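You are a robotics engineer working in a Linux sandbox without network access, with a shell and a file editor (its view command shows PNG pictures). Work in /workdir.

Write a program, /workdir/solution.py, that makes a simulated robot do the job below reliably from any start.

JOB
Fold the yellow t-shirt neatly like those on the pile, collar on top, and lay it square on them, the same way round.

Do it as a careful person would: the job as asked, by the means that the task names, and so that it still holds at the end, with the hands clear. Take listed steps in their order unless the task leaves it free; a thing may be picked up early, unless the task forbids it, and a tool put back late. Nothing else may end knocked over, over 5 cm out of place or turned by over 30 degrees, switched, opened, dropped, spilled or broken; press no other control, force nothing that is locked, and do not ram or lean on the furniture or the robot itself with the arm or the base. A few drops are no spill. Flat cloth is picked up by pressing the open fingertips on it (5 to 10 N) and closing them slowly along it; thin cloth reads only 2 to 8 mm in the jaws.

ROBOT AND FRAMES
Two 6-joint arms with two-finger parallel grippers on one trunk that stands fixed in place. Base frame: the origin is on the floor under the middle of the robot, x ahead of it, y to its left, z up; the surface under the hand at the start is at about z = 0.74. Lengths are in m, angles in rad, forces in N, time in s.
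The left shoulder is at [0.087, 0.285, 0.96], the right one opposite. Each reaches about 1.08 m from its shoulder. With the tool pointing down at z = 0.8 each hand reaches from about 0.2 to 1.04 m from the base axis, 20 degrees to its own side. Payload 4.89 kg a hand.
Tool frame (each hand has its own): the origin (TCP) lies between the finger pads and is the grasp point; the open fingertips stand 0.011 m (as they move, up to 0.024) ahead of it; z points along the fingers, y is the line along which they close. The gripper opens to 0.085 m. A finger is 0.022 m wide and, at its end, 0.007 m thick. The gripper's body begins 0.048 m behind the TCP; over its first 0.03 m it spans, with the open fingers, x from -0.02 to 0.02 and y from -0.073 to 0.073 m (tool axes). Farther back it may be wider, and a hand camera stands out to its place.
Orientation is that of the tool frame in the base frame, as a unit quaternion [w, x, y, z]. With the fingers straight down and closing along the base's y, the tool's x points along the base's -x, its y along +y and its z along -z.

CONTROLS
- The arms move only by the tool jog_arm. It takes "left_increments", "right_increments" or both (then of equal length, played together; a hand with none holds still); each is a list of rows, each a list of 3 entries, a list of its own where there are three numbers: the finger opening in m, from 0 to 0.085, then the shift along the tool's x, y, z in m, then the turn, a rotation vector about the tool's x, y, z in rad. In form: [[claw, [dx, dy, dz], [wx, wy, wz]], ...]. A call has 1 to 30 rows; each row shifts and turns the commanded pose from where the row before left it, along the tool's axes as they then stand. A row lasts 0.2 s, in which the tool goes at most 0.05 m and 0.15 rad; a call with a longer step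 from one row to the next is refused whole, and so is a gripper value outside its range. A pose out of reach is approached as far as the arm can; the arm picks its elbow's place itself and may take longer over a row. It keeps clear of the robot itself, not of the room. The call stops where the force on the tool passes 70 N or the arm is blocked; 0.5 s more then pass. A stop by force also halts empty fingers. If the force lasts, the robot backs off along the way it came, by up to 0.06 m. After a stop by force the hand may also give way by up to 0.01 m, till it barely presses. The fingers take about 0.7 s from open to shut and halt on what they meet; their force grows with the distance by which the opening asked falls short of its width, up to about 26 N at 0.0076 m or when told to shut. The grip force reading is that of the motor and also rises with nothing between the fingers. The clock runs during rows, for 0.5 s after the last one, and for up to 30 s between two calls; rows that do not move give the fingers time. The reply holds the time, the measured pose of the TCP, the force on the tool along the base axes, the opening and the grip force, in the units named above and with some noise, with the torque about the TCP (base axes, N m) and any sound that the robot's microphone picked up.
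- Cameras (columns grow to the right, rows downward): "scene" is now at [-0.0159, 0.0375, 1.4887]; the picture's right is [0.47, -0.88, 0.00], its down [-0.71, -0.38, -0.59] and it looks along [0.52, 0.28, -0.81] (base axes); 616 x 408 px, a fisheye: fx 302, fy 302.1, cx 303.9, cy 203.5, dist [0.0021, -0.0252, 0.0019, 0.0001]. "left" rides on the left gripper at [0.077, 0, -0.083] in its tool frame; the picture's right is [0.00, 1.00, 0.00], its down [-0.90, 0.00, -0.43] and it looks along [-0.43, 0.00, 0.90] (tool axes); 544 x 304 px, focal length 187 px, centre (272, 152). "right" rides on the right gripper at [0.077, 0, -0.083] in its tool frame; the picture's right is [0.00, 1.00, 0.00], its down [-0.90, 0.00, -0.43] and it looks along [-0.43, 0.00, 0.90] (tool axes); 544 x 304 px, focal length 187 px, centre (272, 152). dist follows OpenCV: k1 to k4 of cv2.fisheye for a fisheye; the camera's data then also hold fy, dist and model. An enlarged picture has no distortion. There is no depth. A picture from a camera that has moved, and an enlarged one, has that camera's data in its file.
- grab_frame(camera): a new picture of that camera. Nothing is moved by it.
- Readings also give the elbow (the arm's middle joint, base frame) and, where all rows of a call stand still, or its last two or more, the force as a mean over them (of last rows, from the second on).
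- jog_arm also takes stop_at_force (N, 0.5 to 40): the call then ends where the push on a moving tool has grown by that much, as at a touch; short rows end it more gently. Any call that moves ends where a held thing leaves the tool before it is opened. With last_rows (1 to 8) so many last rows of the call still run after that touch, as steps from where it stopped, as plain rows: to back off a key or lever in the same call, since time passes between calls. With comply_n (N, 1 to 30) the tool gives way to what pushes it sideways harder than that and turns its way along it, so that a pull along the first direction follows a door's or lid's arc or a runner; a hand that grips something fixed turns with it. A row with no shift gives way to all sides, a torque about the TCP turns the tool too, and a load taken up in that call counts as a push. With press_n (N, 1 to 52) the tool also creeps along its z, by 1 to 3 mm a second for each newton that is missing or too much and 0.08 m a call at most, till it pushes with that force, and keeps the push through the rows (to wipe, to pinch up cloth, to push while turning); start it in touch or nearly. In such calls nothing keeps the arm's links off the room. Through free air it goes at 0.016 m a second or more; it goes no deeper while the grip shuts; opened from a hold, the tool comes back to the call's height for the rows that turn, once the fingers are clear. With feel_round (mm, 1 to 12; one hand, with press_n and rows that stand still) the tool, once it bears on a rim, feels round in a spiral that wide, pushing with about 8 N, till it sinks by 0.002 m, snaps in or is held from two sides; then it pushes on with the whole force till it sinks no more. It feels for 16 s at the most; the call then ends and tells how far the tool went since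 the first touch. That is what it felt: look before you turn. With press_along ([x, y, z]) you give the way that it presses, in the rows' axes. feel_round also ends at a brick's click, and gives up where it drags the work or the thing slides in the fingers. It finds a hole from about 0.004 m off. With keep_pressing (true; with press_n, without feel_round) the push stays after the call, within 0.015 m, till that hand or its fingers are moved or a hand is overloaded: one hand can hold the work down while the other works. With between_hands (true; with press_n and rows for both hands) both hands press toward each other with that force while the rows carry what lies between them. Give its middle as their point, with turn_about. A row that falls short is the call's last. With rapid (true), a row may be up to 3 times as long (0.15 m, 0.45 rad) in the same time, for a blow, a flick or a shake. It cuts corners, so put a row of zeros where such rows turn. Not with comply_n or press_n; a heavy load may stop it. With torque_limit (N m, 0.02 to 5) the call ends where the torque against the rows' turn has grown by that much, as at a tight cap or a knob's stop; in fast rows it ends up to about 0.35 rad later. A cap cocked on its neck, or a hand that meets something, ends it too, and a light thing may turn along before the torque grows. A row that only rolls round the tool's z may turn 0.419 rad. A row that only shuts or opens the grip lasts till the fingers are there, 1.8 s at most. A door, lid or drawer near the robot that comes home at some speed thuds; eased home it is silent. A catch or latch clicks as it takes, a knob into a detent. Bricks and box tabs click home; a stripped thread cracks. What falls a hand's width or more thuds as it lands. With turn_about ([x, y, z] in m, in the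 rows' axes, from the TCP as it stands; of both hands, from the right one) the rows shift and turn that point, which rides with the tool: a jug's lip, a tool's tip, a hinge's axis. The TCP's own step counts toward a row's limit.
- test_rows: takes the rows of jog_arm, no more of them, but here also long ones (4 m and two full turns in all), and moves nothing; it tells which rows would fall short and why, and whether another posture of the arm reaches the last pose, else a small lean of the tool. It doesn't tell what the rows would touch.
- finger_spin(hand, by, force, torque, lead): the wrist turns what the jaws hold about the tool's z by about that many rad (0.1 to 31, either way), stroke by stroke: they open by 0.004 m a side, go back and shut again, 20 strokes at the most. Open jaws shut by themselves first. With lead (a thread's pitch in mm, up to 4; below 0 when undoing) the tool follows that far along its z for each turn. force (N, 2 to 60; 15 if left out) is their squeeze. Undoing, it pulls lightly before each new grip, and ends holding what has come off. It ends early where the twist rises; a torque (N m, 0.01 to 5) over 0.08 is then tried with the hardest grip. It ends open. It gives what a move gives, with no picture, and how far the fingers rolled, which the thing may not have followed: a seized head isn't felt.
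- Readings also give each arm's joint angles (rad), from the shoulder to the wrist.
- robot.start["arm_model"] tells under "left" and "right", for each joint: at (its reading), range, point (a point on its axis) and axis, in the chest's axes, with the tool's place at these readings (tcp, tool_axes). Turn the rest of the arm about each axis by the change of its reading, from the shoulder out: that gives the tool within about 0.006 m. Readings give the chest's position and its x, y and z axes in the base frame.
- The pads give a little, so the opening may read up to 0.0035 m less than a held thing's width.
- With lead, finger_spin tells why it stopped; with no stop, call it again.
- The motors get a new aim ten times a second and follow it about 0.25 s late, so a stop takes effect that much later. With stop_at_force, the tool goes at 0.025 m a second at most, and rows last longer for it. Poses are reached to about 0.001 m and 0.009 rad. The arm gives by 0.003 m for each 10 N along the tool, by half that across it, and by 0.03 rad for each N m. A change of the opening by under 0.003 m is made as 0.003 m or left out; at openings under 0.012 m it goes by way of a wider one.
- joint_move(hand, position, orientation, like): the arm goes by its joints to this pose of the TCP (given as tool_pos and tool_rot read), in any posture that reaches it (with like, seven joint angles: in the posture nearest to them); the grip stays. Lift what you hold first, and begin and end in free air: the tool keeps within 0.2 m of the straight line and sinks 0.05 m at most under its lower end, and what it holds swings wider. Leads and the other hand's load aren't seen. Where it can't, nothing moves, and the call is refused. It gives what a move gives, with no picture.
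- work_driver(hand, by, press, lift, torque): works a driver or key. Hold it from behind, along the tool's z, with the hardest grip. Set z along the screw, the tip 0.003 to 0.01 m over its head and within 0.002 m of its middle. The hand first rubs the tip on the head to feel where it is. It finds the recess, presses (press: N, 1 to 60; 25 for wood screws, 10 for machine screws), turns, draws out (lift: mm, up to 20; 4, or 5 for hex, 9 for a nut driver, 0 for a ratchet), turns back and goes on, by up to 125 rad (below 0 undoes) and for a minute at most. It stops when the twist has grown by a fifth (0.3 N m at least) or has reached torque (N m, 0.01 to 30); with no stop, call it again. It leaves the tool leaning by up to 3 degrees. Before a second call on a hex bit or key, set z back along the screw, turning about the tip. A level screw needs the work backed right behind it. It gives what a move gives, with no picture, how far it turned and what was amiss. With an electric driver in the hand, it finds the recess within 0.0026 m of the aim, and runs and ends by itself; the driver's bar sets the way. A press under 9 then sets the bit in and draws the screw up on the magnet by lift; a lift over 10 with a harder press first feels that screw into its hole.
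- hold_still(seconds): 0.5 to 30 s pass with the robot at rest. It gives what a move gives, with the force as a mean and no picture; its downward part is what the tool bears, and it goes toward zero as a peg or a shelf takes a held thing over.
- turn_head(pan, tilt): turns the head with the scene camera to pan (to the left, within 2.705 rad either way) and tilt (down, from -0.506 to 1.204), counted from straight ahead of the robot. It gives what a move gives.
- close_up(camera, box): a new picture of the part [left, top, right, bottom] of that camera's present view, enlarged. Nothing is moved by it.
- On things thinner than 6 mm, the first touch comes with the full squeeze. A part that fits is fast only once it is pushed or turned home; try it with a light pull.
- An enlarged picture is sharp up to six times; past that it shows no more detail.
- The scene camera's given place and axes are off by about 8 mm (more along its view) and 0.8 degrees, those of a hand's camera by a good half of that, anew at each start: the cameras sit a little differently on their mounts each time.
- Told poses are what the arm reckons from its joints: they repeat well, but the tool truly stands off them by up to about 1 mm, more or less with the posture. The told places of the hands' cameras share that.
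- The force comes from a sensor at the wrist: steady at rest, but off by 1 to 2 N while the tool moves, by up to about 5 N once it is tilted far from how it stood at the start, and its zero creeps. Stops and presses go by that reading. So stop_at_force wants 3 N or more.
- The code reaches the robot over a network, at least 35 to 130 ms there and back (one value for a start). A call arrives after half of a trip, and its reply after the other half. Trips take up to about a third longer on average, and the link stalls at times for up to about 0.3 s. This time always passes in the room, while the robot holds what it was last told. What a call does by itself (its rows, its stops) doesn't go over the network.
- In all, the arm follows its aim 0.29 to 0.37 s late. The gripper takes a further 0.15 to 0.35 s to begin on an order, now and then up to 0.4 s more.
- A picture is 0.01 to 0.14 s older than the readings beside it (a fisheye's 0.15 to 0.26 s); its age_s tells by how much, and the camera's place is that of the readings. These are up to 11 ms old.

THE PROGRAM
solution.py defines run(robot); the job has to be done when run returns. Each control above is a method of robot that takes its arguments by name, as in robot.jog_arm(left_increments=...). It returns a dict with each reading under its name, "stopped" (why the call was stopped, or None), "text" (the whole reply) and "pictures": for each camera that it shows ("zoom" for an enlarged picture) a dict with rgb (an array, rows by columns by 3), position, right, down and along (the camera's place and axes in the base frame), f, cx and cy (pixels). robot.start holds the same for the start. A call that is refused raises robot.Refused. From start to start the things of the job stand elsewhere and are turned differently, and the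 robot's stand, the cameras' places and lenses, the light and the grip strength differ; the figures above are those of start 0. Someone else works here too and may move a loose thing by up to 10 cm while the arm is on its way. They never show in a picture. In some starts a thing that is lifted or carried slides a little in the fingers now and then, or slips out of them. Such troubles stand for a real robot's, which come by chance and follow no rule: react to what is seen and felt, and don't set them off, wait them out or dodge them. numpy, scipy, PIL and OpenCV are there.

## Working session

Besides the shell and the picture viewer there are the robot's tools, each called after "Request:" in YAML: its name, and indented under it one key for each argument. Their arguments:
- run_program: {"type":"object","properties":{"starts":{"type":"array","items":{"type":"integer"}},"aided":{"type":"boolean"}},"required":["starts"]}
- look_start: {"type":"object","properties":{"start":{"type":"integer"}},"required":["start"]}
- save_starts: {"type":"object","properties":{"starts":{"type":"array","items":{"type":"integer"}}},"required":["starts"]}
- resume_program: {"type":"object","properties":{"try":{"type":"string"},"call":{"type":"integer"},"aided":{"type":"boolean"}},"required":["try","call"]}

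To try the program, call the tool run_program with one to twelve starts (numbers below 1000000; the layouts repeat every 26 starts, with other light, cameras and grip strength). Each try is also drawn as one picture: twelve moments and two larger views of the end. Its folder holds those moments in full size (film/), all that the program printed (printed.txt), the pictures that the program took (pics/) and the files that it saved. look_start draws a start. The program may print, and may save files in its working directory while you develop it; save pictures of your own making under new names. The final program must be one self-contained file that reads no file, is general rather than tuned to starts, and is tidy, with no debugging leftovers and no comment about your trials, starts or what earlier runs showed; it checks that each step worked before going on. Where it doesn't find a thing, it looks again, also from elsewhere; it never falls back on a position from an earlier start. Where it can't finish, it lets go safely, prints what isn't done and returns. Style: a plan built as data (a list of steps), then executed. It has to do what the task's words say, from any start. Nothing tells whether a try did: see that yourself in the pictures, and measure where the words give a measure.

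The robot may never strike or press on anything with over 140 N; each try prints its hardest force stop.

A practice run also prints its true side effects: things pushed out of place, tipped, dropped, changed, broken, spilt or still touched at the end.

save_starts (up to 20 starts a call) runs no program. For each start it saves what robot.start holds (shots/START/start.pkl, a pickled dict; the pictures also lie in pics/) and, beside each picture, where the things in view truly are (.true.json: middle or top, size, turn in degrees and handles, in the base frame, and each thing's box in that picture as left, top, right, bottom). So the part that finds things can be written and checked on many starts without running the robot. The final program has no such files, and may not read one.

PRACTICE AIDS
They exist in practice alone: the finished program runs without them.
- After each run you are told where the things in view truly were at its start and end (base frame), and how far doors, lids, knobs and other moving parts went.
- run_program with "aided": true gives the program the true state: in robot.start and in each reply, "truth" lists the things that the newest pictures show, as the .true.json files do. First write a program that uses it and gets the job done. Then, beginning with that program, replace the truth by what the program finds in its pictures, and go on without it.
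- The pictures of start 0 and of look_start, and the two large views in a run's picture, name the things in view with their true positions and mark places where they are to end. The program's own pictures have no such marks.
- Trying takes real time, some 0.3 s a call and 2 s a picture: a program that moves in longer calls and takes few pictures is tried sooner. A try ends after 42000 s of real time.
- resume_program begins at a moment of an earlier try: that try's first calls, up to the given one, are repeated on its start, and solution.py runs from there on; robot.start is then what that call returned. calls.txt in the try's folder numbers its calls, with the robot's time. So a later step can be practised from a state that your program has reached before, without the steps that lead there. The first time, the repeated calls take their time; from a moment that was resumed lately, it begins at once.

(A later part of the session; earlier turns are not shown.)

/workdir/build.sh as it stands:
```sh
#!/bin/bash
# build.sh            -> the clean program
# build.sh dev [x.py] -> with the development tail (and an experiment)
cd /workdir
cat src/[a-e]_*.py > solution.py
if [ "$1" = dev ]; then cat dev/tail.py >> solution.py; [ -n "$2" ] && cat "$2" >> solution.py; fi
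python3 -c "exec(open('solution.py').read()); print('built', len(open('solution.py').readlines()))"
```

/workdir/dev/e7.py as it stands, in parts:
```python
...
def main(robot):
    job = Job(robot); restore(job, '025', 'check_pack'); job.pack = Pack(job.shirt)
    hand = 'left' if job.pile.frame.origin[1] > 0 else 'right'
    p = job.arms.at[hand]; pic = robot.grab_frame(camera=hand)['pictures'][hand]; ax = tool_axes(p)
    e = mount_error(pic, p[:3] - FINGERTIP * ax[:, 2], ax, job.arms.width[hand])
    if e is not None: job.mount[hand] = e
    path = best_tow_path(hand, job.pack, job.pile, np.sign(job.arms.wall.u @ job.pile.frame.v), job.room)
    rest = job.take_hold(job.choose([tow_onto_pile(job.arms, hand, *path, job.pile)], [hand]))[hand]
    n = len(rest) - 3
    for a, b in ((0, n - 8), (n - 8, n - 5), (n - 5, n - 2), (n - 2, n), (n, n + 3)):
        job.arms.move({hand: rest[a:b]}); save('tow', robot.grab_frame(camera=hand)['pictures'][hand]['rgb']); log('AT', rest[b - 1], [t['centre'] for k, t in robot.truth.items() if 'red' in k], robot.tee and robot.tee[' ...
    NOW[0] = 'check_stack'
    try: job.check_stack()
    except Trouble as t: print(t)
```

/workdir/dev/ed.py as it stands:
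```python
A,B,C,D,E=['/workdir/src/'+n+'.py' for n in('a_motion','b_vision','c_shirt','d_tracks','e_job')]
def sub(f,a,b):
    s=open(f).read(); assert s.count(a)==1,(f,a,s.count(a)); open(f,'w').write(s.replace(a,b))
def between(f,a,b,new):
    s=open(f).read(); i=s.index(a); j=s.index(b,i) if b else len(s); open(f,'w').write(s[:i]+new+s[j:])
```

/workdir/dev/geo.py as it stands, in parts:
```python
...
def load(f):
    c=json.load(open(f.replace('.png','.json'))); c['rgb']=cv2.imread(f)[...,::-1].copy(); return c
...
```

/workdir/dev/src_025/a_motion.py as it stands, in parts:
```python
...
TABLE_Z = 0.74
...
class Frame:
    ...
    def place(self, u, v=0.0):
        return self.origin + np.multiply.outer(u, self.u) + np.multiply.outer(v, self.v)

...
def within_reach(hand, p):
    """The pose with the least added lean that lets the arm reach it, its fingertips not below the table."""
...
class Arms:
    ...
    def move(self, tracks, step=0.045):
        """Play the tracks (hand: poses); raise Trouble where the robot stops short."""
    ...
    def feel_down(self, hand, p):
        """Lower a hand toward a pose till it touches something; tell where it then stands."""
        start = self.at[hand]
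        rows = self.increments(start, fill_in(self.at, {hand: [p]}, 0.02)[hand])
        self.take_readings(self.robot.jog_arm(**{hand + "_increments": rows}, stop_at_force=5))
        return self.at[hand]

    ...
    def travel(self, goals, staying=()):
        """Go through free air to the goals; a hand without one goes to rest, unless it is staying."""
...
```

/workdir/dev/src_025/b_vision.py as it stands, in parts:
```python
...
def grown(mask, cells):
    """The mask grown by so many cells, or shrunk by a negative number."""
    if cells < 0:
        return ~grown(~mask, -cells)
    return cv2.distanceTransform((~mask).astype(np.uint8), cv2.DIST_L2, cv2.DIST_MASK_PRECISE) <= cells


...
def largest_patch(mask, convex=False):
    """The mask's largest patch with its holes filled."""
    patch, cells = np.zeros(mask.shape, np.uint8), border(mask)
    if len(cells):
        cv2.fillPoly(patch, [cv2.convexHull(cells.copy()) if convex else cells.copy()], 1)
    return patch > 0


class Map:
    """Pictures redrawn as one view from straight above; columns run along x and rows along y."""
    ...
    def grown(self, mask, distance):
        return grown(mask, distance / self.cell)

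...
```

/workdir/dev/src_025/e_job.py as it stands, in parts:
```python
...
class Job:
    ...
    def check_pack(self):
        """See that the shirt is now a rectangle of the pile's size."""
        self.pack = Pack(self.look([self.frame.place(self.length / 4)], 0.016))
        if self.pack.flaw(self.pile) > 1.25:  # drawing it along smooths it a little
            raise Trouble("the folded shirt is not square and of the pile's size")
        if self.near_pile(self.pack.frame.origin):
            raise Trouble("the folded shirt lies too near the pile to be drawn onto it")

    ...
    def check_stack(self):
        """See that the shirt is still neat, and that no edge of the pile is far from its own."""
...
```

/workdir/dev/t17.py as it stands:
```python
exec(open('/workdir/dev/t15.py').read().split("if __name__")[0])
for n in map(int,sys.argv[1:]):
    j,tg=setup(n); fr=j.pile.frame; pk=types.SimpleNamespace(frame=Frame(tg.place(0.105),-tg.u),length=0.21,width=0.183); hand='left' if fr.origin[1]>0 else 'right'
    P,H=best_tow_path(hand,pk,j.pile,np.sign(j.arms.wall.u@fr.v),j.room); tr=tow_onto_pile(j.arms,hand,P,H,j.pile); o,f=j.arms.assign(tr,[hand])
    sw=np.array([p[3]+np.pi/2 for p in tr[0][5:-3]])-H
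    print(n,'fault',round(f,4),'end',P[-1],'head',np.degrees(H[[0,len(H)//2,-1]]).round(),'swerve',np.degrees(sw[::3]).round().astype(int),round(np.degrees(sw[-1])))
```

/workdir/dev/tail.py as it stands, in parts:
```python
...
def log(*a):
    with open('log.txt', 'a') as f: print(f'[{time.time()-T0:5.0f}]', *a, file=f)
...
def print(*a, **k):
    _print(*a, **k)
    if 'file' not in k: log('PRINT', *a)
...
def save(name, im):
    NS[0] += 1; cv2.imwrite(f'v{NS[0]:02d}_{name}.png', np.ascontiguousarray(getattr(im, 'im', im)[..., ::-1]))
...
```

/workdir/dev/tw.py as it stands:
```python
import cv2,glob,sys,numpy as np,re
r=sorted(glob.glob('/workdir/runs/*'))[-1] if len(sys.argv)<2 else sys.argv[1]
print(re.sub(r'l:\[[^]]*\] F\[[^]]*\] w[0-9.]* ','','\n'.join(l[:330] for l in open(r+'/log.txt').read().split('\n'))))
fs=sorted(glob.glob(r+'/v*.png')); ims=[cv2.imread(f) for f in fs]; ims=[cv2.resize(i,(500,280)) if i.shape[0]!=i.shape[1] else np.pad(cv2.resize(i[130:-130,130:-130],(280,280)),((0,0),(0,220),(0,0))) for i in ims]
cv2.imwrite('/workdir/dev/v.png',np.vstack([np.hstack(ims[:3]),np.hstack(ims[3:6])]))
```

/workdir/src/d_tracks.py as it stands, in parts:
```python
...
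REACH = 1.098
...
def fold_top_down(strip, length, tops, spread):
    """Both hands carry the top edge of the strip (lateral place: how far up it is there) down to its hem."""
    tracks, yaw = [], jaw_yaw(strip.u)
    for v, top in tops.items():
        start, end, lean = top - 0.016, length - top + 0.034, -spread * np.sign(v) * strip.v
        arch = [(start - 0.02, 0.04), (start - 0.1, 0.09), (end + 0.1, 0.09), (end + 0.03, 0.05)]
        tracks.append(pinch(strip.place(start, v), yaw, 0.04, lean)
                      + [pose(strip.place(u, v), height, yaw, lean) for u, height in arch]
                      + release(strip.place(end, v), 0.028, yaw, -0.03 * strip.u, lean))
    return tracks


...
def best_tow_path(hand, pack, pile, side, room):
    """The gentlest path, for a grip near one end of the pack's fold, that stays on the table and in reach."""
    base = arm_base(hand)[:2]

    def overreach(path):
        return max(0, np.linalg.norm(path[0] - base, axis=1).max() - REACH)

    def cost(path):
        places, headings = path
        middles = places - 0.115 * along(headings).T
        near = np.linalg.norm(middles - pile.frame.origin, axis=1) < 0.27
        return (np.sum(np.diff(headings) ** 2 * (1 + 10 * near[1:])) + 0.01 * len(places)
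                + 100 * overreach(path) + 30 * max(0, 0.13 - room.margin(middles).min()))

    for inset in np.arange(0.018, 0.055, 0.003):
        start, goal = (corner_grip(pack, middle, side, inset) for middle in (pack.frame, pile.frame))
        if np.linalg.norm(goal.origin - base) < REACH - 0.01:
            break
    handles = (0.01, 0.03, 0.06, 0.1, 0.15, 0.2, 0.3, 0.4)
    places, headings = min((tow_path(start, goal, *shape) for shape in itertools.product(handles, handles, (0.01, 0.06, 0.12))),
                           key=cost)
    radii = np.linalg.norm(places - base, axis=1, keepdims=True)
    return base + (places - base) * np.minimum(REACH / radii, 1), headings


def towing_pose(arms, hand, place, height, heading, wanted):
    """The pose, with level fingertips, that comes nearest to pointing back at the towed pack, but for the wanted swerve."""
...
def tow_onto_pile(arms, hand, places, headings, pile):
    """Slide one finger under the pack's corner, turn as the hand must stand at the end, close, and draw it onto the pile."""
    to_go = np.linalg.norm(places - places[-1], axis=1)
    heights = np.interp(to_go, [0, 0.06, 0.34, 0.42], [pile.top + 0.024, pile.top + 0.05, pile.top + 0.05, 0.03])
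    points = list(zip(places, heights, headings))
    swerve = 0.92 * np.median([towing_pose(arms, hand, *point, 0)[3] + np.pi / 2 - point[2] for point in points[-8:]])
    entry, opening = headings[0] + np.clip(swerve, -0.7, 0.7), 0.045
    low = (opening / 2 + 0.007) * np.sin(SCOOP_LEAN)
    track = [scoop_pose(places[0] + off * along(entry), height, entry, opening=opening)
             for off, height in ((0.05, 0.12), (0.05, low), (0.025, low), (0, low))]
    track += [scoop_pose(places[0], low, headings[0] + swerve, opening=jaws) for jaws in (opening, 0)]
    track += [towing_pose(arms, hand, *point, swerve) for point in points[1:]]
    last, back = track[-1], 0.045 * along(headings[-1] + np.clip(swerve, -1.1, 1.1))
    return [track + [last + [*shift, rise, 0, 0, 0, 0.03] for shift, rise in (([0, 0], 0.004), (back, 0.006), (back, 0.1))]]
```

View /workdir/dev/v.png

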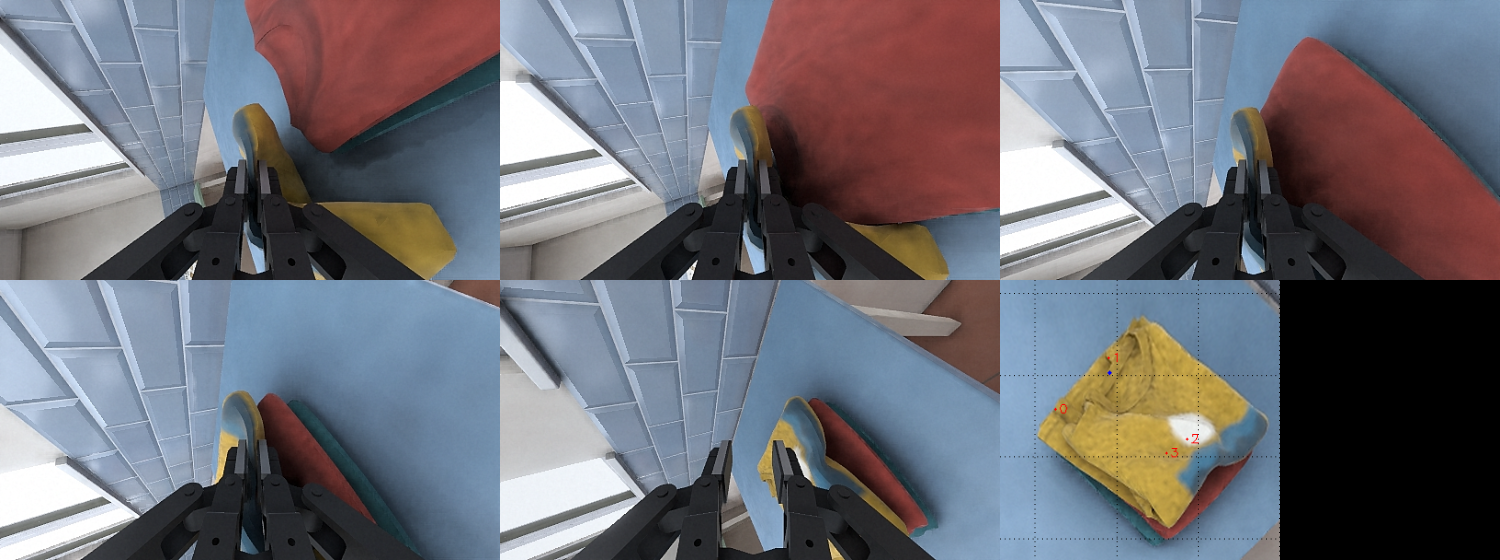

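```bash
cd /workdir; for s in 30 47; do grep -E "LOOK.*(call)" runs/025_start$s/log.txt | tail -3 | grep -o "top_z': [0-9.]*" | tr '\n' ' '; grep PAT runs/025_start$s/log.txt; done; python3 - <<'E'
import cv2,glob,numpy as np
ims=[]
for s in (30,47):
    for f in sorted(glob.glob(f'/workdir/runs/025_start{s}/v*side.png')+glob.glob(f'/workdir/runs/025_start{s}/v*check_stack*.png')):
        i=cv2.imread(f); ims.append(cv2.resize(i[130:-130,130:-130] if 'stack' in f else i,(420,420)))
cv2.imwrite('/workdir/dev/v.png',np.vstack([np.hstack(ims[:4]),np.hstack(ims[4:8])]))
E
```

```text
top_z': 0.789 top_z': 0.821 top_z': 0.821 [ 3497] PAT [ 0.408 -0.738  0.785  0.016  0.006  0.002  0.06 ] stopped in row 3 (right hand): the force on the tool changed by as much as was asked; the commanded pose now lies on the row's line, as far along as the tool got
[ 3561] PAT [ 0.409 -0.798  0.786  0.018 -0.002 -0.006  0.06 ] stopped in row 3 (right hand): the force on the tool changed by as much as was asked; the commanded pose now lies on the row's line, as far along as the tool got
top_z': 0.796 top_z': 0.82 top_z': 0.819 [ 3482] PAT [ 0.792  0.687  0.787  0.034  0.002 -0.002  0.06 ] None
[ 3546] PAT [ 0.791  0.748  0.787  0.034 -0.002 -0.006  0.06 ] None
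```

View /workdir/dev/v.png

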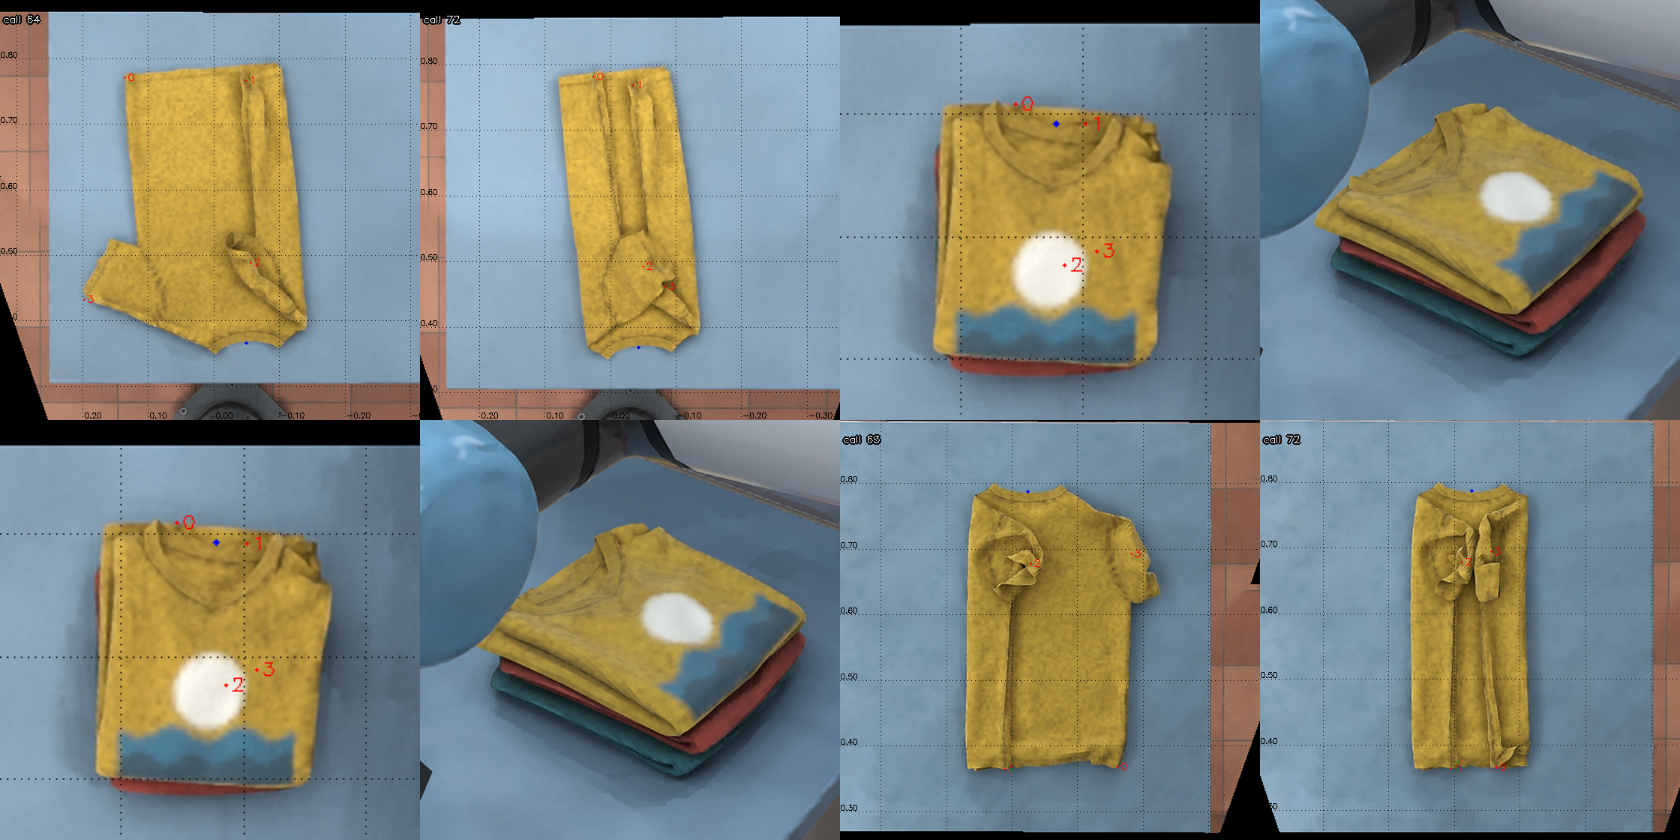

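```bash
cd /workdir; cat > /tmp/ed4.py <<'EOF'
exec(open('/workdir/dev/ed.py').read())
sub(D,"np.interp(to_go, [0, 0.06, 0.34, 0.42], [pile.top + 0.024, pile.top + 0.05, pile.top + 0.05, 0.03])","np.interp(to_go, [0, 0.09, 0.16, 0.34, 0.42], [*pile.top + np.array([0.022, 0.028, 0.046, 0.046]), 0.03])")
sub(D,"< REACH - 0.01:","< REACH + 0.004:")
sub(D,"swerve = 0.92 * np.median(","swerve = np.median(")
sub(D,"for point in points[-8:]])","for point in points[-7:]])")
EOF
python3 /tmp/ed4.py; ./build.sh dev dev/e7.py; python3 dev/t17.py 0 2 7 8 10 19
```

```text
built 1371
0 fault 0.0 end [ 0.607 -0.594] head [-144.  -94. -143.] swerve [ -6  -6  -6 -17  -6  -6  -6  -6  -6  -6] -6
2 fault 0.0125 end [ 1.108 -0.748] head [-144.  -43.  -98.] swerve [ -97  -97  -97  -97  -97  -97 -103 -120 -115 -109 -103  -97  -97] -97
7 fault 0.0105 end [ 0.607 -0.394] head [-144. -104. -143.] swerve [0 0 0 0 0 0 0 0] -34
8 fault 0.0134 end [ 1.132 -0.627] head [-144.  -47.  -98.] swerve [ -97  -97  -97  -97  -97  -97 -115 -115 -109 -109 -103  -92] -92
10 fault 0.0147 end [ 1.123 -0.693] head [-144.  -43.  -98.] swerve [ -97  -97  -97  -97  -97  -97 -120 -115 -115 -109 -103  -97  -97] -97
19 fault 0.0149 end [ 1.132 -0.556] head [-144.  -47.  -98.] swerve [ -92  -92  -92  -92  -92  -97 -109 -115 -109 -103  -97  -92] -92
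```

Request:
resume_program:
  try: "025_start28"
  call: 79
  aided: true

```text
start 28: the program ran to its end; ended at 203 s after 17 calls; force stops 0; side effects: none; picture: runs/029_start28/film.png
truly, at the start (base frame, m): yellow t-shirt middle [0.696, -0.197, 0.774], its own corners (two of the hem, then the upper outer ends) [[0.702, -0.233, 0.741], [0.667, -0.185, 0.741], [0.606, -0.153, 0.741], [0.763, -0.201, 0.741]], the middle of its top edge [0.675, -0.175, 0.803], 17% lying open
truly, at the end (base frame, m): yellow t-shirt middle [1.13, -0.654, 0.794], its own corners (two of the hem, then the upper outer ends) [[1.158, -0.524, 0.79], [1.221, -0.588, 0.798], [1.124, -0.687, 0.786], [1.101, -0.66, 0.788]], the middle of its top edge [1.202, -0.589, 0.791], 28% lying open; folded red t-shirt middle [1.138, -0.651, 0.771], turned -44.0 degrees; folded teal t-shirt middle [1.142, -0.641, 0.75], turned -47.0 degrees
the shirt is no longer neat
```

```bash
cd /workdir; python3 dev/tw.py | grep -v '#'
```

```text
[    1] PACK {'frame': (array([ 0.76 , -0.034]), array([ 0.996, -0.085])), 'length': 0.203, 'width': 0.194, 'sticking_out': 0.003, 'fill': 0.939}
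[    5] PERFORM {'right': array([ 0.626, -0.064,  0.763,  1.464,  0.895, -0.096,  0.045])}
[  215] AT [ 1.154 -0.516  0.824  1.544  1.089 -0.032  0.   ] [[1.138, -0.65, 0.771]] [[1.058, -0.513, 0.768], [1.185, -0.554, 0.8], [1.263, -0.386, 0.743], [1.081, -0.318, 0.751]]
[  236] AT [ 1.143 -0.603  0.82   1.498  1.087 -0.083  0.   ] [[1.138, -0.65, 0.771]] [[1.047, -0.581, 0.765], [1.179, -0.639, 0.801], [1.272, -0.477, 0.742], [1.099, -0.391, 0.751]]
[  260] AT [ 1.125 -0.689  0.804  1.357  1.055 -0.232  0.   ] [[1.138, -0.65, 0.771]] [[1.022, -0.621, 0.789], [1.158, -0.727, 0.789], [1.269, -0.573, 0.757], [1.13, -0.459, 0.743]]
[  291] AT [ 1.109 -0.744  0.8    1.285  1.036 -0.305  0.   ] [[1.138, -0.65, 0.771]] [[1.012, -0.668, 0.795], [1.141, -0.783, 0.788], [1.276, -0.633, 0.791], [1.131, -0.503, 0.783]]
[  314] AT [ 1.068 -0.762  0.9    1.285  0.96  -0.281  0.03 ] [[1.138, -0.651, 0.771]] [[1.01, -0.667, 0.795], [1.142, -0.784, 0.785], [1.276, -0.634, 0.791], [1.131, -0.503, 0.783]]
[  322] LOOK 6 call 17 area 0.032 {'name': 'yellow t-shirt', 'centre': [1.13, -0.654, 0.794], 'corners': [[1.01, -0.667, 0.795], [1.142, -0.784, 0.785], [1.276, -0.634, 0.791], [1.131, -0.503, 0.783]], 'top_z': 0.826, 'own_corners': [[1.158, -0.524, 0.79], [1.221, -0.588, 0.798], [1.124, -0.687, 0.786], [1.101, -0.66, 0.788]], '
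[  322] PACK {'frame': (array([ 1.14, -0.64]), array([0.609, 0.793])), 'length': 0.2, 'width': 0.191, 'sticking_out': 0.004, 'fill': 0.917}
[  322] PRINT the shirt is no longer neat
```

View /workdir/dev/v.png

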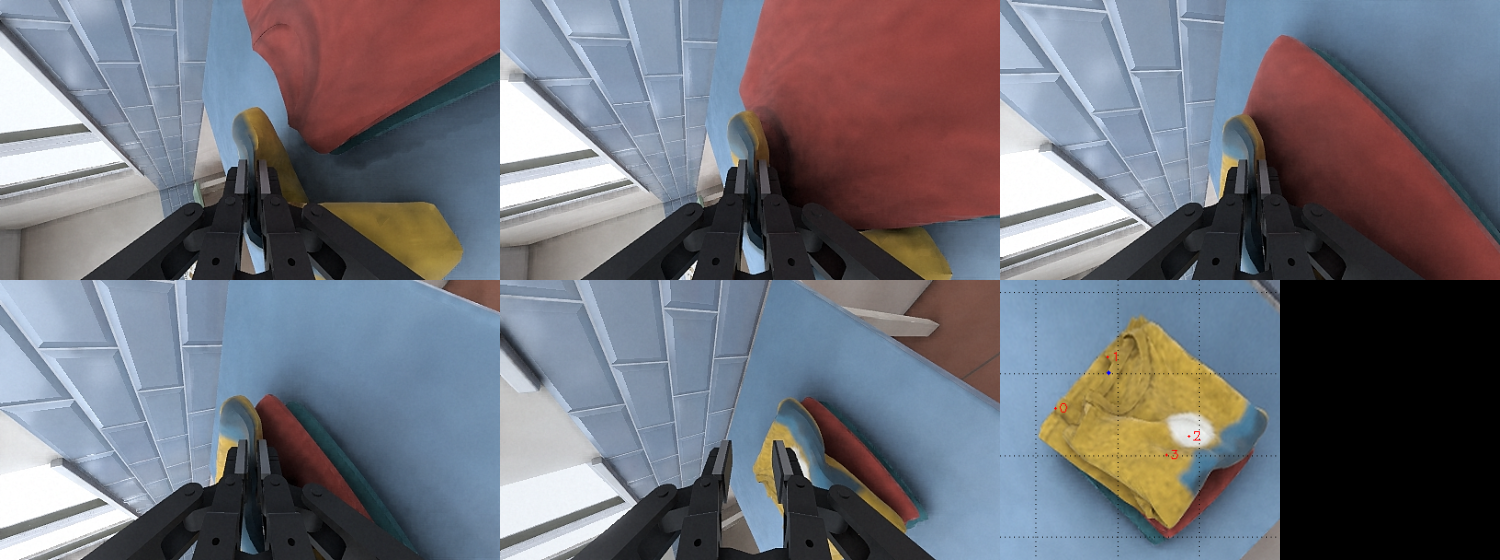

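```bash
cd /workdir; python3 - <<'E'
import cv2,glob,numpy as np
ims=[]
for r in ('026','029'):
    f=sorted(glob.glob(f'/workdir/runs/{r}_start28/pics/*zoom*.png'))[-1]; i=cv2.imread(f); print(i.shape); h,w=i.shape[:2]; ims.append(cv2.resize(i[:,int(w*.2):int(w*.8)],(560,520)))
f=sorted(glob.glob(f'/workdir/runs/025_start28/pics/*zoom*.png'))[-2]; i=cv2.imread(f); ims.append(cv2.resize(i[:,int(w*.2):int(w*.8)],(560,520)))
cv2.imwrite('/workdir/dev/v.png',np.hstack(ims))
E
```

```text
(304, 544, 3)
(304, 544, 3)
```

View /workdir/dev/v.png

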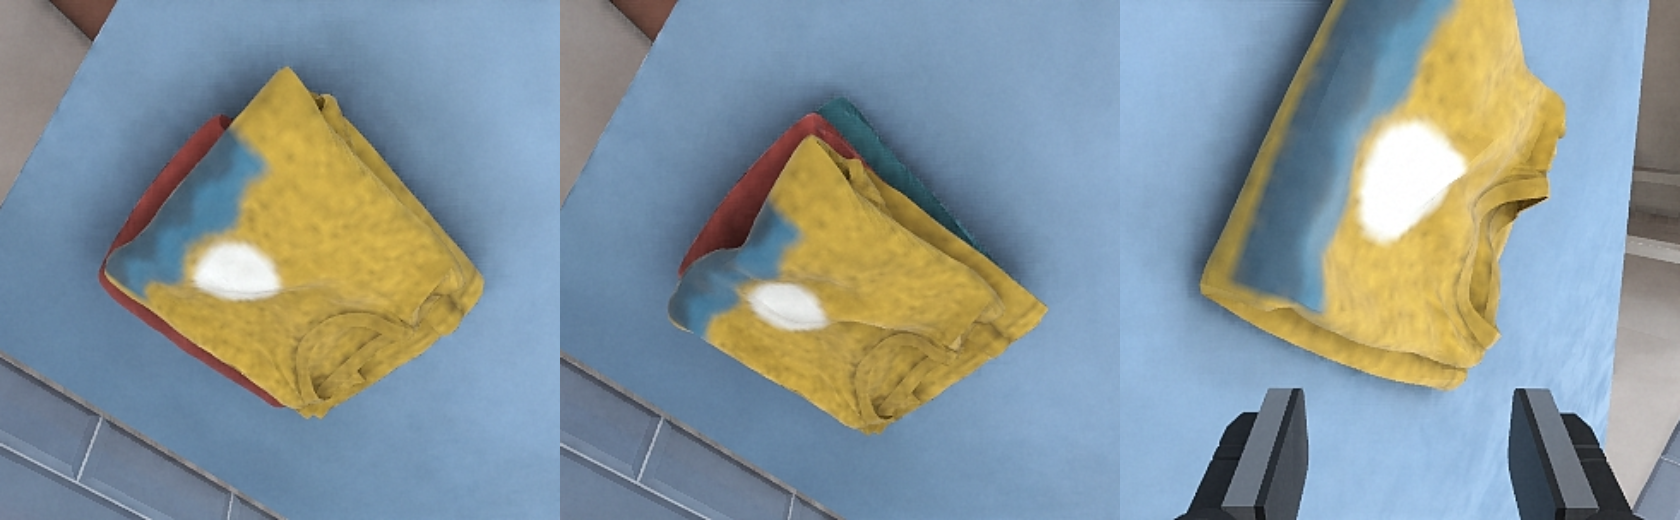

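```bash
cd /workdir; cat > /tmp/ed5.py <<'EOF'
exec(open('/workdir/dev/ed.py').read())
sub(D,"np.arange(0.018, 0.055, 0.003)","np.arange(0.018, 0.037, 0.003)")
s=open('dev/e7.py').read()
s=s.replace("((0, n - 8), (n - 8, n - 5), (n - 5, n - 2), (n - 2, n), (n, n + 3))","((0, n), (n, n + 3))")
s+='''    f = job.pile.frame; p = rest[n - 1].copy(); p[6] = 0
    for u, v in ((-0.085, -0.025), (-0.085, 0.01)):
        p[:2] = f.place(u, v); hi = p.copy(); hi[2] = TABLE_Z + job.pile.top + 0.07; lo = p.copy(); lo[2] = TABLE_Z + job.pile.top + 0.012
        if v < 0: job.arms.travel({hand: hi + [0, 0, 0.05, 0, 0, 0, 0]})
        job.arms.move({hand: [hi]}); log('PAT', job.arms.feel_down(hand, within_reach(hand, lo))); job.arms.move({hand: [hi]})
        if v < 0: save('pat', robot.grab_frame(camera=hand)['pictures'][hand]['rgb'])
    save('pat', robot.grab_frame(camera=hand)['pictures'][hand]['rgb'])
    try: job.check_stack()
    except Trouble as t: print(t)
'''
open('dev/e8.py','w').write(s)
EOF
python3 /tmp/ed5.py; ./build.sh dev dev/e8.py
```

```text
built 1380
```

Request:
resume_program:
  try: "025_start28"
  call: 79
  aided: true

```text
start 28: the program ran to its end; ended at 216 s after 22 calls; force stops 0; side effects: none; picture: runs/030_start28/film.png
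truly, at the start (base frame, m): yellow t-shirt middle [0.696, -0.197, 0.774], its own corners (two of the hem, then the upper outer ends) [[0.702, -0.233, 0.741], [0.667, -0.185, 0.741], [0.606, -0.153, 0.741], [0.763, -0.201, 0.741]], the middle of its top edge [0.675, -0.175, 0.803], 17% lying open
truly, at the end (base frame, m): yellow t-shirt middle [1.119, -0.644, 0.792], its own corners (two of the hem, then the upper outer ends) [[1.154, -0.521, 0.775], [1.213, -0.582, 0.798], [1.112, -0.677, 0.786], [1.09, -0.648, 0.786]], the middle of its top edge [1.195, -0.585, 0.792], 28% lying open; folded red t-shirt middle [1.138, -0.664, 0.771], turned -44.0 degrees; folded teal t-shirt middle [1.143, -0.645, 0.75], turned -47.0 degrees
the shirt is no longer neat
the shirt is no longer neat
```

```bash
cd /workdir; python3 dev/tw.py | grep -v '#'
```

```text
[    1] PACK {'frame': (array([ 0.76 , -0.034]), array([ 0.996, -0.085])), 'length': 0.203, 'width': 0.194, 'sticking_out': 0.003, 'fill': 0.939}
[    5] PERFORM {'right': array([ 0.625, -0.082,  0.763,  1.464,  0.895, -0.096,  0.045])}
[  299] AT [ 1.107 -0.751  0.8    1.285  1.036 -0.306  0.   ] [[1.138, -0.664, 0.771]] [[0.999, -0.649, 0.789], [1.121, -0.778, 0.791], [1.266, -0.63, 0.794], [1.131, -0.498, 0.762]]
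[  317] AT [ 1.066 -0.769  0.9    1.285  0.96  -0.281  0.03 ] [[1.138, -0.664, 0.771]] [[0.998, -0.647, 0.786], [1.124, -0.778, 0.801], [1.266, -0.63, 0.794], [1.131, -0.498, 0.762]]
[  325] LOOK 3 call 11 area 0.032 {'name': 'yellow t-shirt', 'centre': [1.119, -0.644, 0.793], 'corners': [[0.998, -0.647, 0.786], [1.124, -0.778, 0.801], [1.266, -0.63, 0.794], [1.131, -0.498, 0.762]], 'top_z': 0.82, 'own_corners': [[1.154, -0.521, 0.775], [1.213, -0.582, 0.798], [1.112, -0.677, 0.786], [1.09, -0.648, 0.786]], 
[  325] PACK {'frame': (array([ 1.127, -0.633]), array([0.655, 0.756])), 'length': 0.198, 'width': 0.198, 'sticking_out': 0.003, 'fill': 0.922}
[  325] PRINT the shirt is no longer neat
[  373] PAT [ 1.102 -0.732  0.796  1.282  1.041 -0.312  0.   ]
[  421] PAT [ 1.077 -0.708  0.792  1.283  1.036 -0.309  0.   ]
[  443] LOOK 6 call 22 area 0.032 {'name': 'yellow t-shirt', 'centre': [1.119, -0.644, 0.792], 'corners': [[0.998, -0.647, 0.787], [1.126, -0.779, 0.801], [1.266, -0.63, 0.794], [1.131, -0.498, 0.762]], 'top_z': 0.819, 'own_corners': [[1.154, -0.521, 0.775], [1.213, -0.582, 0.798], [1.112, -0.677, 0.786], [1.09, -0.648, 0.786]],
[  443] PACK {'frame': (array([ 1.127, -0.633]), array([0.658, 0.753])), 'length': 0.198, 'width': 0.197, 'sticking_out': 0.003, 'fill': 0.918}
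[  443] PRINT the shirt is no longer neat
```

View /workdir/dev/v.png

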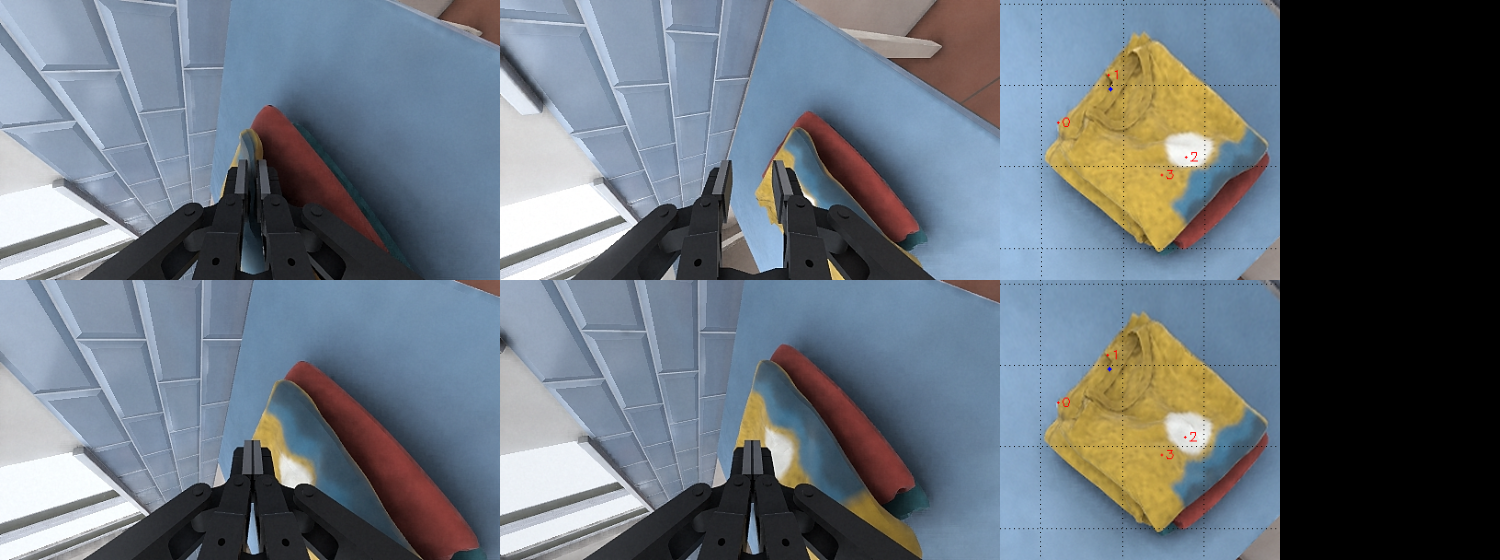

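```bash
cd /workdir; cat > /tmp/ed6.py <<'EOF'
exec(open('/workdir/dev/ed.py').read())
sub(D,"np.arange(0.018, 0.037, 0.003)","np.arange(0.018, 0.043, 0.003)")
sub(D,"np.interp(to_go, [0, 0.09, 0.16, 0.34, 0.42], [*pile.top + np.array([0.022, 0.028, 0.046, 0.046]), 0.03])","np.interp(to_go, [0, 0.07, 0.3, 0.42], [pile.top + 0.022, pile.top + 0.065, pile.top + 0.065, 0.03])")
EOF
python3 /tmp/ed6.py; ./build.sh dev dev/e7.py
```

```text
built 1371
```

Request:
resume_program:
  try: "025_start28"
  call: 79
  aided: true

```text
start 28: the program ran to its end; ended at 202 s after 17 calls; force stops 0; side effects: none; picture: runs/031_start28/film.png
truly, at the start (base frame, m): yellow t-shirt middle [0.696, -0.197, 0.774], its own corners (two of the hem, then the upper outer ends) [[0.702, -0.233, 0.741], [0.667, -0.185, 0.741], [0.606, -0.153, 0.741], [0.763, -0.201, 0.741]], the middle of its top edge [0.675, -0.175, 0.803], 17% lying open
truly, at the end (base frame, m): yellow t-shirt middle [1.119, -0.652, 0.794], its own corners (two of the hem, then the upper outer ends) [[1.144, -0.523, 0.791], [1.208, -0.585, 0.798], [1.113, -0.686, 0.786], [1.092, -0.66, 0.79]], the middle of its top edge [1.188, -0.585, 0.791], 28% lying open; folded red t-shirt middle [1.138, -0.65, 0.771], turned -44.0 degrees; folded teal t-shirt middle [1.142, -0.64, 0.75], turned -46.0 degrees
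the shirt is no longer neat
```

```bash
cd /workdir; python3 dev/tw.py | grep -v '#'
```

```text
[    1] PACK {'frame': (array([ 0.76 , -0.034]), array([ 0.996, -0.085])), 'length': 0.203, 'width': 0.194, 'sticking_out': 0.003, 'fill': 0.939}
[    5] PERFORM {'right': array([ 0.625, -0.076,  0.763,  1.464,  0.895, -0.096,  0.045])}
[  213] AT [ 1.153 -0.521  0.843  1.557  1.09  -0.018  0.   ] [[1.138, -0.65, 0.771]] [[1.06, -0.529, 0.78], [1.175, -0.556, 0.821], [1.252, -0.394, 0.744], [1.076, -0.336, 0.747]]
[  235] AT [ 1.142 -0.608  0.843  1.405  1.085 -0.181  0.   ] [[1.138, -0.65, 0.771]] [[1.043, -0.595, 0.783], [1.161, -0.643, 0.82], [1.257, -0.481, 0.743], [1.087, -0.408, 0.747]]
[  257] AT [ 1.123 -0.694  0.835  1.36   1.065 -0.23   0.   ] [[1.138, -0.65, 0.771]] [[1.015, -0.638, 0.794], [1.143, -0.729, 0.814], [1.26, -0.574, 0.771], [1.112, -0.468, 0.742]]
[  281] AT [ 1.108 -0.749  0.8    1.285  1.036 -0.305  0.   ] [[1.138, -0.65, 0.771]] [[0.999, -0.667, 0.798], [1.132, -0.784, 0.784], [1.264, -0.63, 0.794], [1.119, -0.504, 0.779]]
[  303] AT [ 1.066 -0.767  0.9    1.285  0.96  -0.281  0.03 ] [[1.138, -0.65, 0.771]] [[0.997, -0.665, 0.797], [1.132, -0.784, 0.782], [1.264, -0.631, 0.794], [1.119, -0.505, 0.778]]
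[  309] LOOK 6 call 17 area 0.032 {'name': 'yellow t-shirt', 'centre': [1.119, -0.652, 0.794], 'corners': [[0.997, -0.665, 0.797], [1.132, -0.784, 0.782], [1.264, -0.631, 0.794], [1.119, -0.505, 0.778]], 'top_z': 0.824, 'own_corners': [[1.144, -0.523, 0.791], [1.208, -0.585, 0.798], [1.113, -0.686, 0.786], [1.092, -0.66, 0.79]],
[  309] PACK {'frame': (array([ 1.128, -0.638]), array([0.6, 0.8])), 'length': 0.2, 'width': 0.19, 'sticking_out': 0.004, 'fill': 0.917}
[  309] PRINT the shirt is no longer neat
```

View /workdir/dev/v.png

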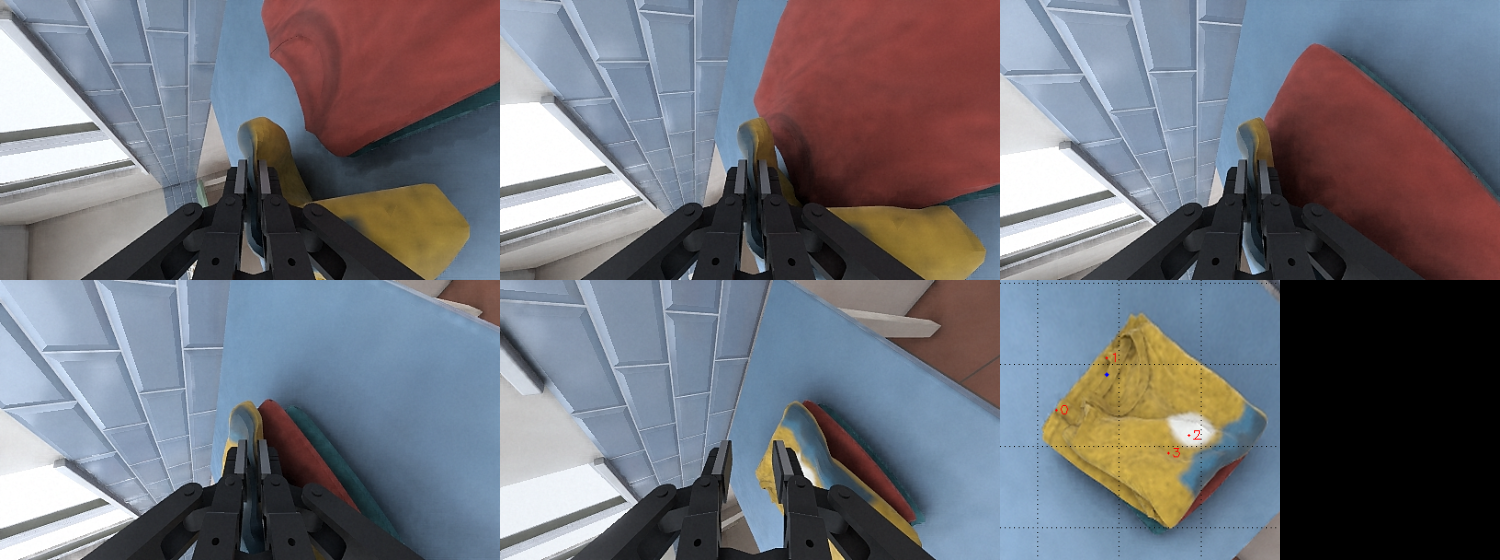

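```bash
cd /workdir; cat > /tmp/ed7.py <<'EOF'
exec(open('/workdir/dev/ed.py').read())
sub(D,"np.arange(0.018, 0.043, 0.003)","np.arange(0.018, 0.043, 0.003)")
between(D,"    to_go = np.linalg.norm(places - places[-1]","    entry, opening",'''    swerve = 0.85 * max((towing_pose(arms, hand, place, pile.top + 0.035, heading, 0)[3] + np.pi / 2 - heading
                         for place, heading in zip(places[-5:], headings[-5:])), key=abs)
    crossing = pile.top + 0.042 + 0.013 * abs(swerve)  # held askew, more of the pack has to climb the pile's edge
    heights = np.interp(np.linalg.norm(places - places[-1], axis=1), [0, 0.065, 0.32, 0.42],
                        [pile.top + 0.021, crossing, crossing, 0.03])
''')
sub(D,"*point, swerve) for point in points[1:]]","*point, swerve) for point in zip(places[1:], heights[1:], headings[1:])]")
sub(D,"length - top + 0.034","length - top + 0.048")
EOF
python3 /tmp/ed7.py; python3 dev/t17.py 0 2 7 8 10 19 12 14
cat > dev/c6.py <<'E'
__name__='x'; exec(open('/workdir/dev/mine.py').read())
R=[]
for run in sorted(glob.glob('runs/02[0-5]_*')):
    seen=set()
    for f in sorted(glob.glob(run+'/look*.pkl')):
        D=pickle.load(open(f,'rb'))
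        for p in D['pictures']:
            cam=(run, p['position'][1]>0) 
            if cam in seen: continue
            v=Map([p],D['middle'],0.3,0.004,0.003); y=v.grown(v.yellow,-0.006); near=v.grown(v.yellow,0.06)&~v.grown(v.yellow,0.02)&v.seen
            if y.sum()<500: continue
            seen.add(cam); t=np.median(v.rgb[near],0); c=np.median(v.rgb[y],0); R.append((run[5:],t,c))
for r,t,c in sorted(R,key=lambda r:r[1][2]/r[1][0])[:12]+sorted(R,key=lambda r:r[1][2]/r[1][0])[-5:]: print(r,t.round(),c.round(),'table b/r %.2f g/r %.2f  cloth g/r %.2f b/g %.2f'%(t[2]/t[0],t[1]/t[0],c[1]/c[0],c[2]/c[1]))
T=np.array([r[1] for r in R]); C=np.array([r[2] for r in R]); print(len(R))
for n,x in (('t b/r',T[:,2]/T[:,0]),('c g/r',C[:,1]/C[:,0]),('c b/g',C[:,2]/C[:,1]),('t b/g',T[:,2]/T[:,1]),('t r',T[:,0]),('c r',C[:,0])): print(n,np.percentile(x,[0,2,10,50,90,98,100]).round(2))
for f in sorted(glob.glob('runs/02[45]*/look*check_pack.pkl')):
    D=pickle.load(open(f,'rb')); v=Map(D['pictures'],D['middle'],0.2,0.016); h=largest_patch(v.yellow,convex=True); q=v.rgb[h]; d=np.median(q[np.argsort(-q.min(1))[:400]],0); t=np.median(v.rgb[~v.grown(h,0.02)&v.seen],0)
    print(f[5:17],'disc',d.round(),'b/r %.2f b/g %.2f'%(d[2]/d[0],d[2]/d[1]),'table',t.round(),'ratio %.2f'%(d[2]/d[0]/(t[2]/t[0])))
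E
python3 dev/c6.py
```

```text
0 fault 0.0 end [ 0.607 -0.594] head [-144.  -94. -143.] swerve [ -5  -6  -6 -17  -6  -6  -6  -6  -6  -6] -6
2 fault 0.0124 end [ 1.107 -0.75 ] head [-144.  -43.  -98.] swerve [ -83  -80  -80  -80  -80  -86 -103 -120 -115 -109 -103  -97  -97] -97
7 fault 0.0 end [ 0.607 -0.394] head [-144. -104. -143.] swerve [-29 -29 -29 -29 -29 -29 -52 -46] -34
8 fault 0.0134 end [ 1.132 -0.627] head [-144.  -47.  -98.] swerve [ -83  -80  -80  -80  -80  -86 -115 -115 -109 -109  -97  -92] -92
10 fault 0.0147 end [ 1.123 -0.693] head [-144.  -43.  -98.] swerve [ -83  -80  -80  -80  -80  -97 -120 -115 -115 -109 -103  -97  -92] -92
19 fault 0.0149 end [ 1.132 -0.556] head [-144.  -47.  -98.] swerve [ -83  -80  -80  -80  -80  -97 -109 -115 -109 -103  -97  -92] -80
12 fault 0.0 end [ 0.607 -0.993] head [-144.  -94. -143.] swerve [ -5  -6  -6 -11 -11 -17 -17 -17 -11  -6  -6  -6] -6
14 fault 0.0 end [0.893 0.794] head [36. 71. 37.] swerve [0 0 0 0 0 0 0 0 0 0 0] 0
025_start45 [ 99. 102. 110.] [165. 124.  52.] table b/r 1.11 g/r 1.03  cloth g/r 0.75 b/g 0.42
025_start34 [123. 133. 138.] [188. 135.  50.] table b/r 1.12 g/r 1.08  cloth g/r 0.72 b/g 0.37
021_start45 [136. 154. 161.] [180. 141.  56.] table b/r 1.18 g/r 1.13  cloth g/r 0.78 b/g 0.40
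025_start45 [136. 154. 161.] [179. 140.  55.] table b/r 1.18 g/r 1.13  cloth g/r 0.78 b/g 0.39
022_start45 [134. 152. 159.] [179. 140.  55.] table b/r 1.19 g/r 1.13  cloth g/r 0.78 b/g 0.39
023_start45 [136. 155. 162.] [183. 143.  56.] table b/r 1.19 g/r 1.14  cloth g/r 0.78 b/g 0.39
024_start45 [134. 153. 160.] [179. 141.  55.] table b/r 1.19 g/r 1.14  cloth g/r 0.79 b/g 0.39
020_start8 [172. 194. 208.] [230. 181.  74.] table b/r 1.21 g/r 1.12  cloth g/r 0.79 b/g 0.41
020_start14 [164. 183. 200.] [208. 162.  68.] table b/r 1.22 g/r 1.12  cloth g/r 0.78 b/g 0.42
023_start36 [123. 141. 150.] [158. 123.  48.] table b/r 1.22 g/r 1.15  cloth g/r 0.78 b/g 0.39
025_start36 [123. 141. 150.] [158. 123.  48.] table b/r 1.22 g/r 1.15  cloth g/r 0.78 b/g 0.39
021_start36 [123. 141. 151.] [158. 123.  48.] table b/r 1.23 g/r 1.15  cloth g/r 0.78 b/g 0.39
022_start41 [ 97. 120. 144.] [141. 114.  50.] table b/r 1.48 g/r 1.24  cloth g/r 0.81 b/g 0.44
021_start41 [ 99. 123. 147.] [139. 112.  49.] table b/r 1.48 g/r 1.24  cloth g/r 0.81 b/g 0.44
024_start41 [ 98. 122. 146.] [141. 114.  50.] table b/r 1.49 g/r 1.24  cloth g/r 0.81 b/g 0.44
023_start41 [ 98. 123. 147.] [140. 114.  50.] table b/r 1.50 g/r 1.26  cloth g/r 0.81 b/g 0.44
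020_start10 [100. 128. 155.] [126. 105.  46.] table b/r 1.55 g/r 1.28  cloth g/r 0.83 b/g 0.44
115
t b/r [1.11 1.18 1.23 1.35 1.45 1.49 1.55]
c g/r [0.72 0.77 0.78 0.81 0.83 0.85 0.86]
c b/g [0.37 0.38 0.39 0.43 0.46 0.47 0.47]
t b/g [1.04 1.05 1.07 1.13 1.18 1.2  1.21]
t r [ 94.    97.28 106.8  124.   152.6  165.72 200.  ]
c r [126.   135.4  146.4  174.   206.8  225.64 251.  ]
024_start27/ disc [253. 250. 240.] b/r 0.95 b/g 0.96 table [144. 172. 195.] ratio 0.70
024_start31/ disc [233. 233. 223.] b/r 0.96 b/g 0.96 table [131. 159. 180.] ratio 0.70
024_start41/ disc [236. 236. 234.] b/r 0.99 b/g 0.99 table [119. 148. 176.] ratio 0.67
024_start47/ disc [225. 224. 209.] b/r 0.93 b/g 0.93 table [111. 139. 157.] ratio 0.66
024_start50/ disc [248. 234. 216.] b/r 0.87 b/g 0.92 table [136. 157. 174.] ratio 0.68
025_start28/ disc [245. 249. 250.] b/r 1.02 b/g 1.00 table [145. 178. 211.] ratio 0.70
025_start30/ disc [255. 254. 245.] b/r 0.96 b/g 0.96 table [144. 171. 193.] ratio 0.72
025_start34/ disc [245. 216. 192.] b/r 0.78 b/g 0.89 table [126. 134. 139.] ratio 0.71
025_start36/ disc [230. 221. 199.] b/r 0.87 b/g 0.90 table [126. 145. 155.] ratio 0.70
025_start45/ disc [222. 214. 191.] b/r 0.86 b/g 0.89 table [124. 142. 149.] ratio 0.72
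025_start47/ disc [217. 217. 204.] b/r 0.94 b/g 0.94 table [109. 136. 155.] ratio 0.66
```

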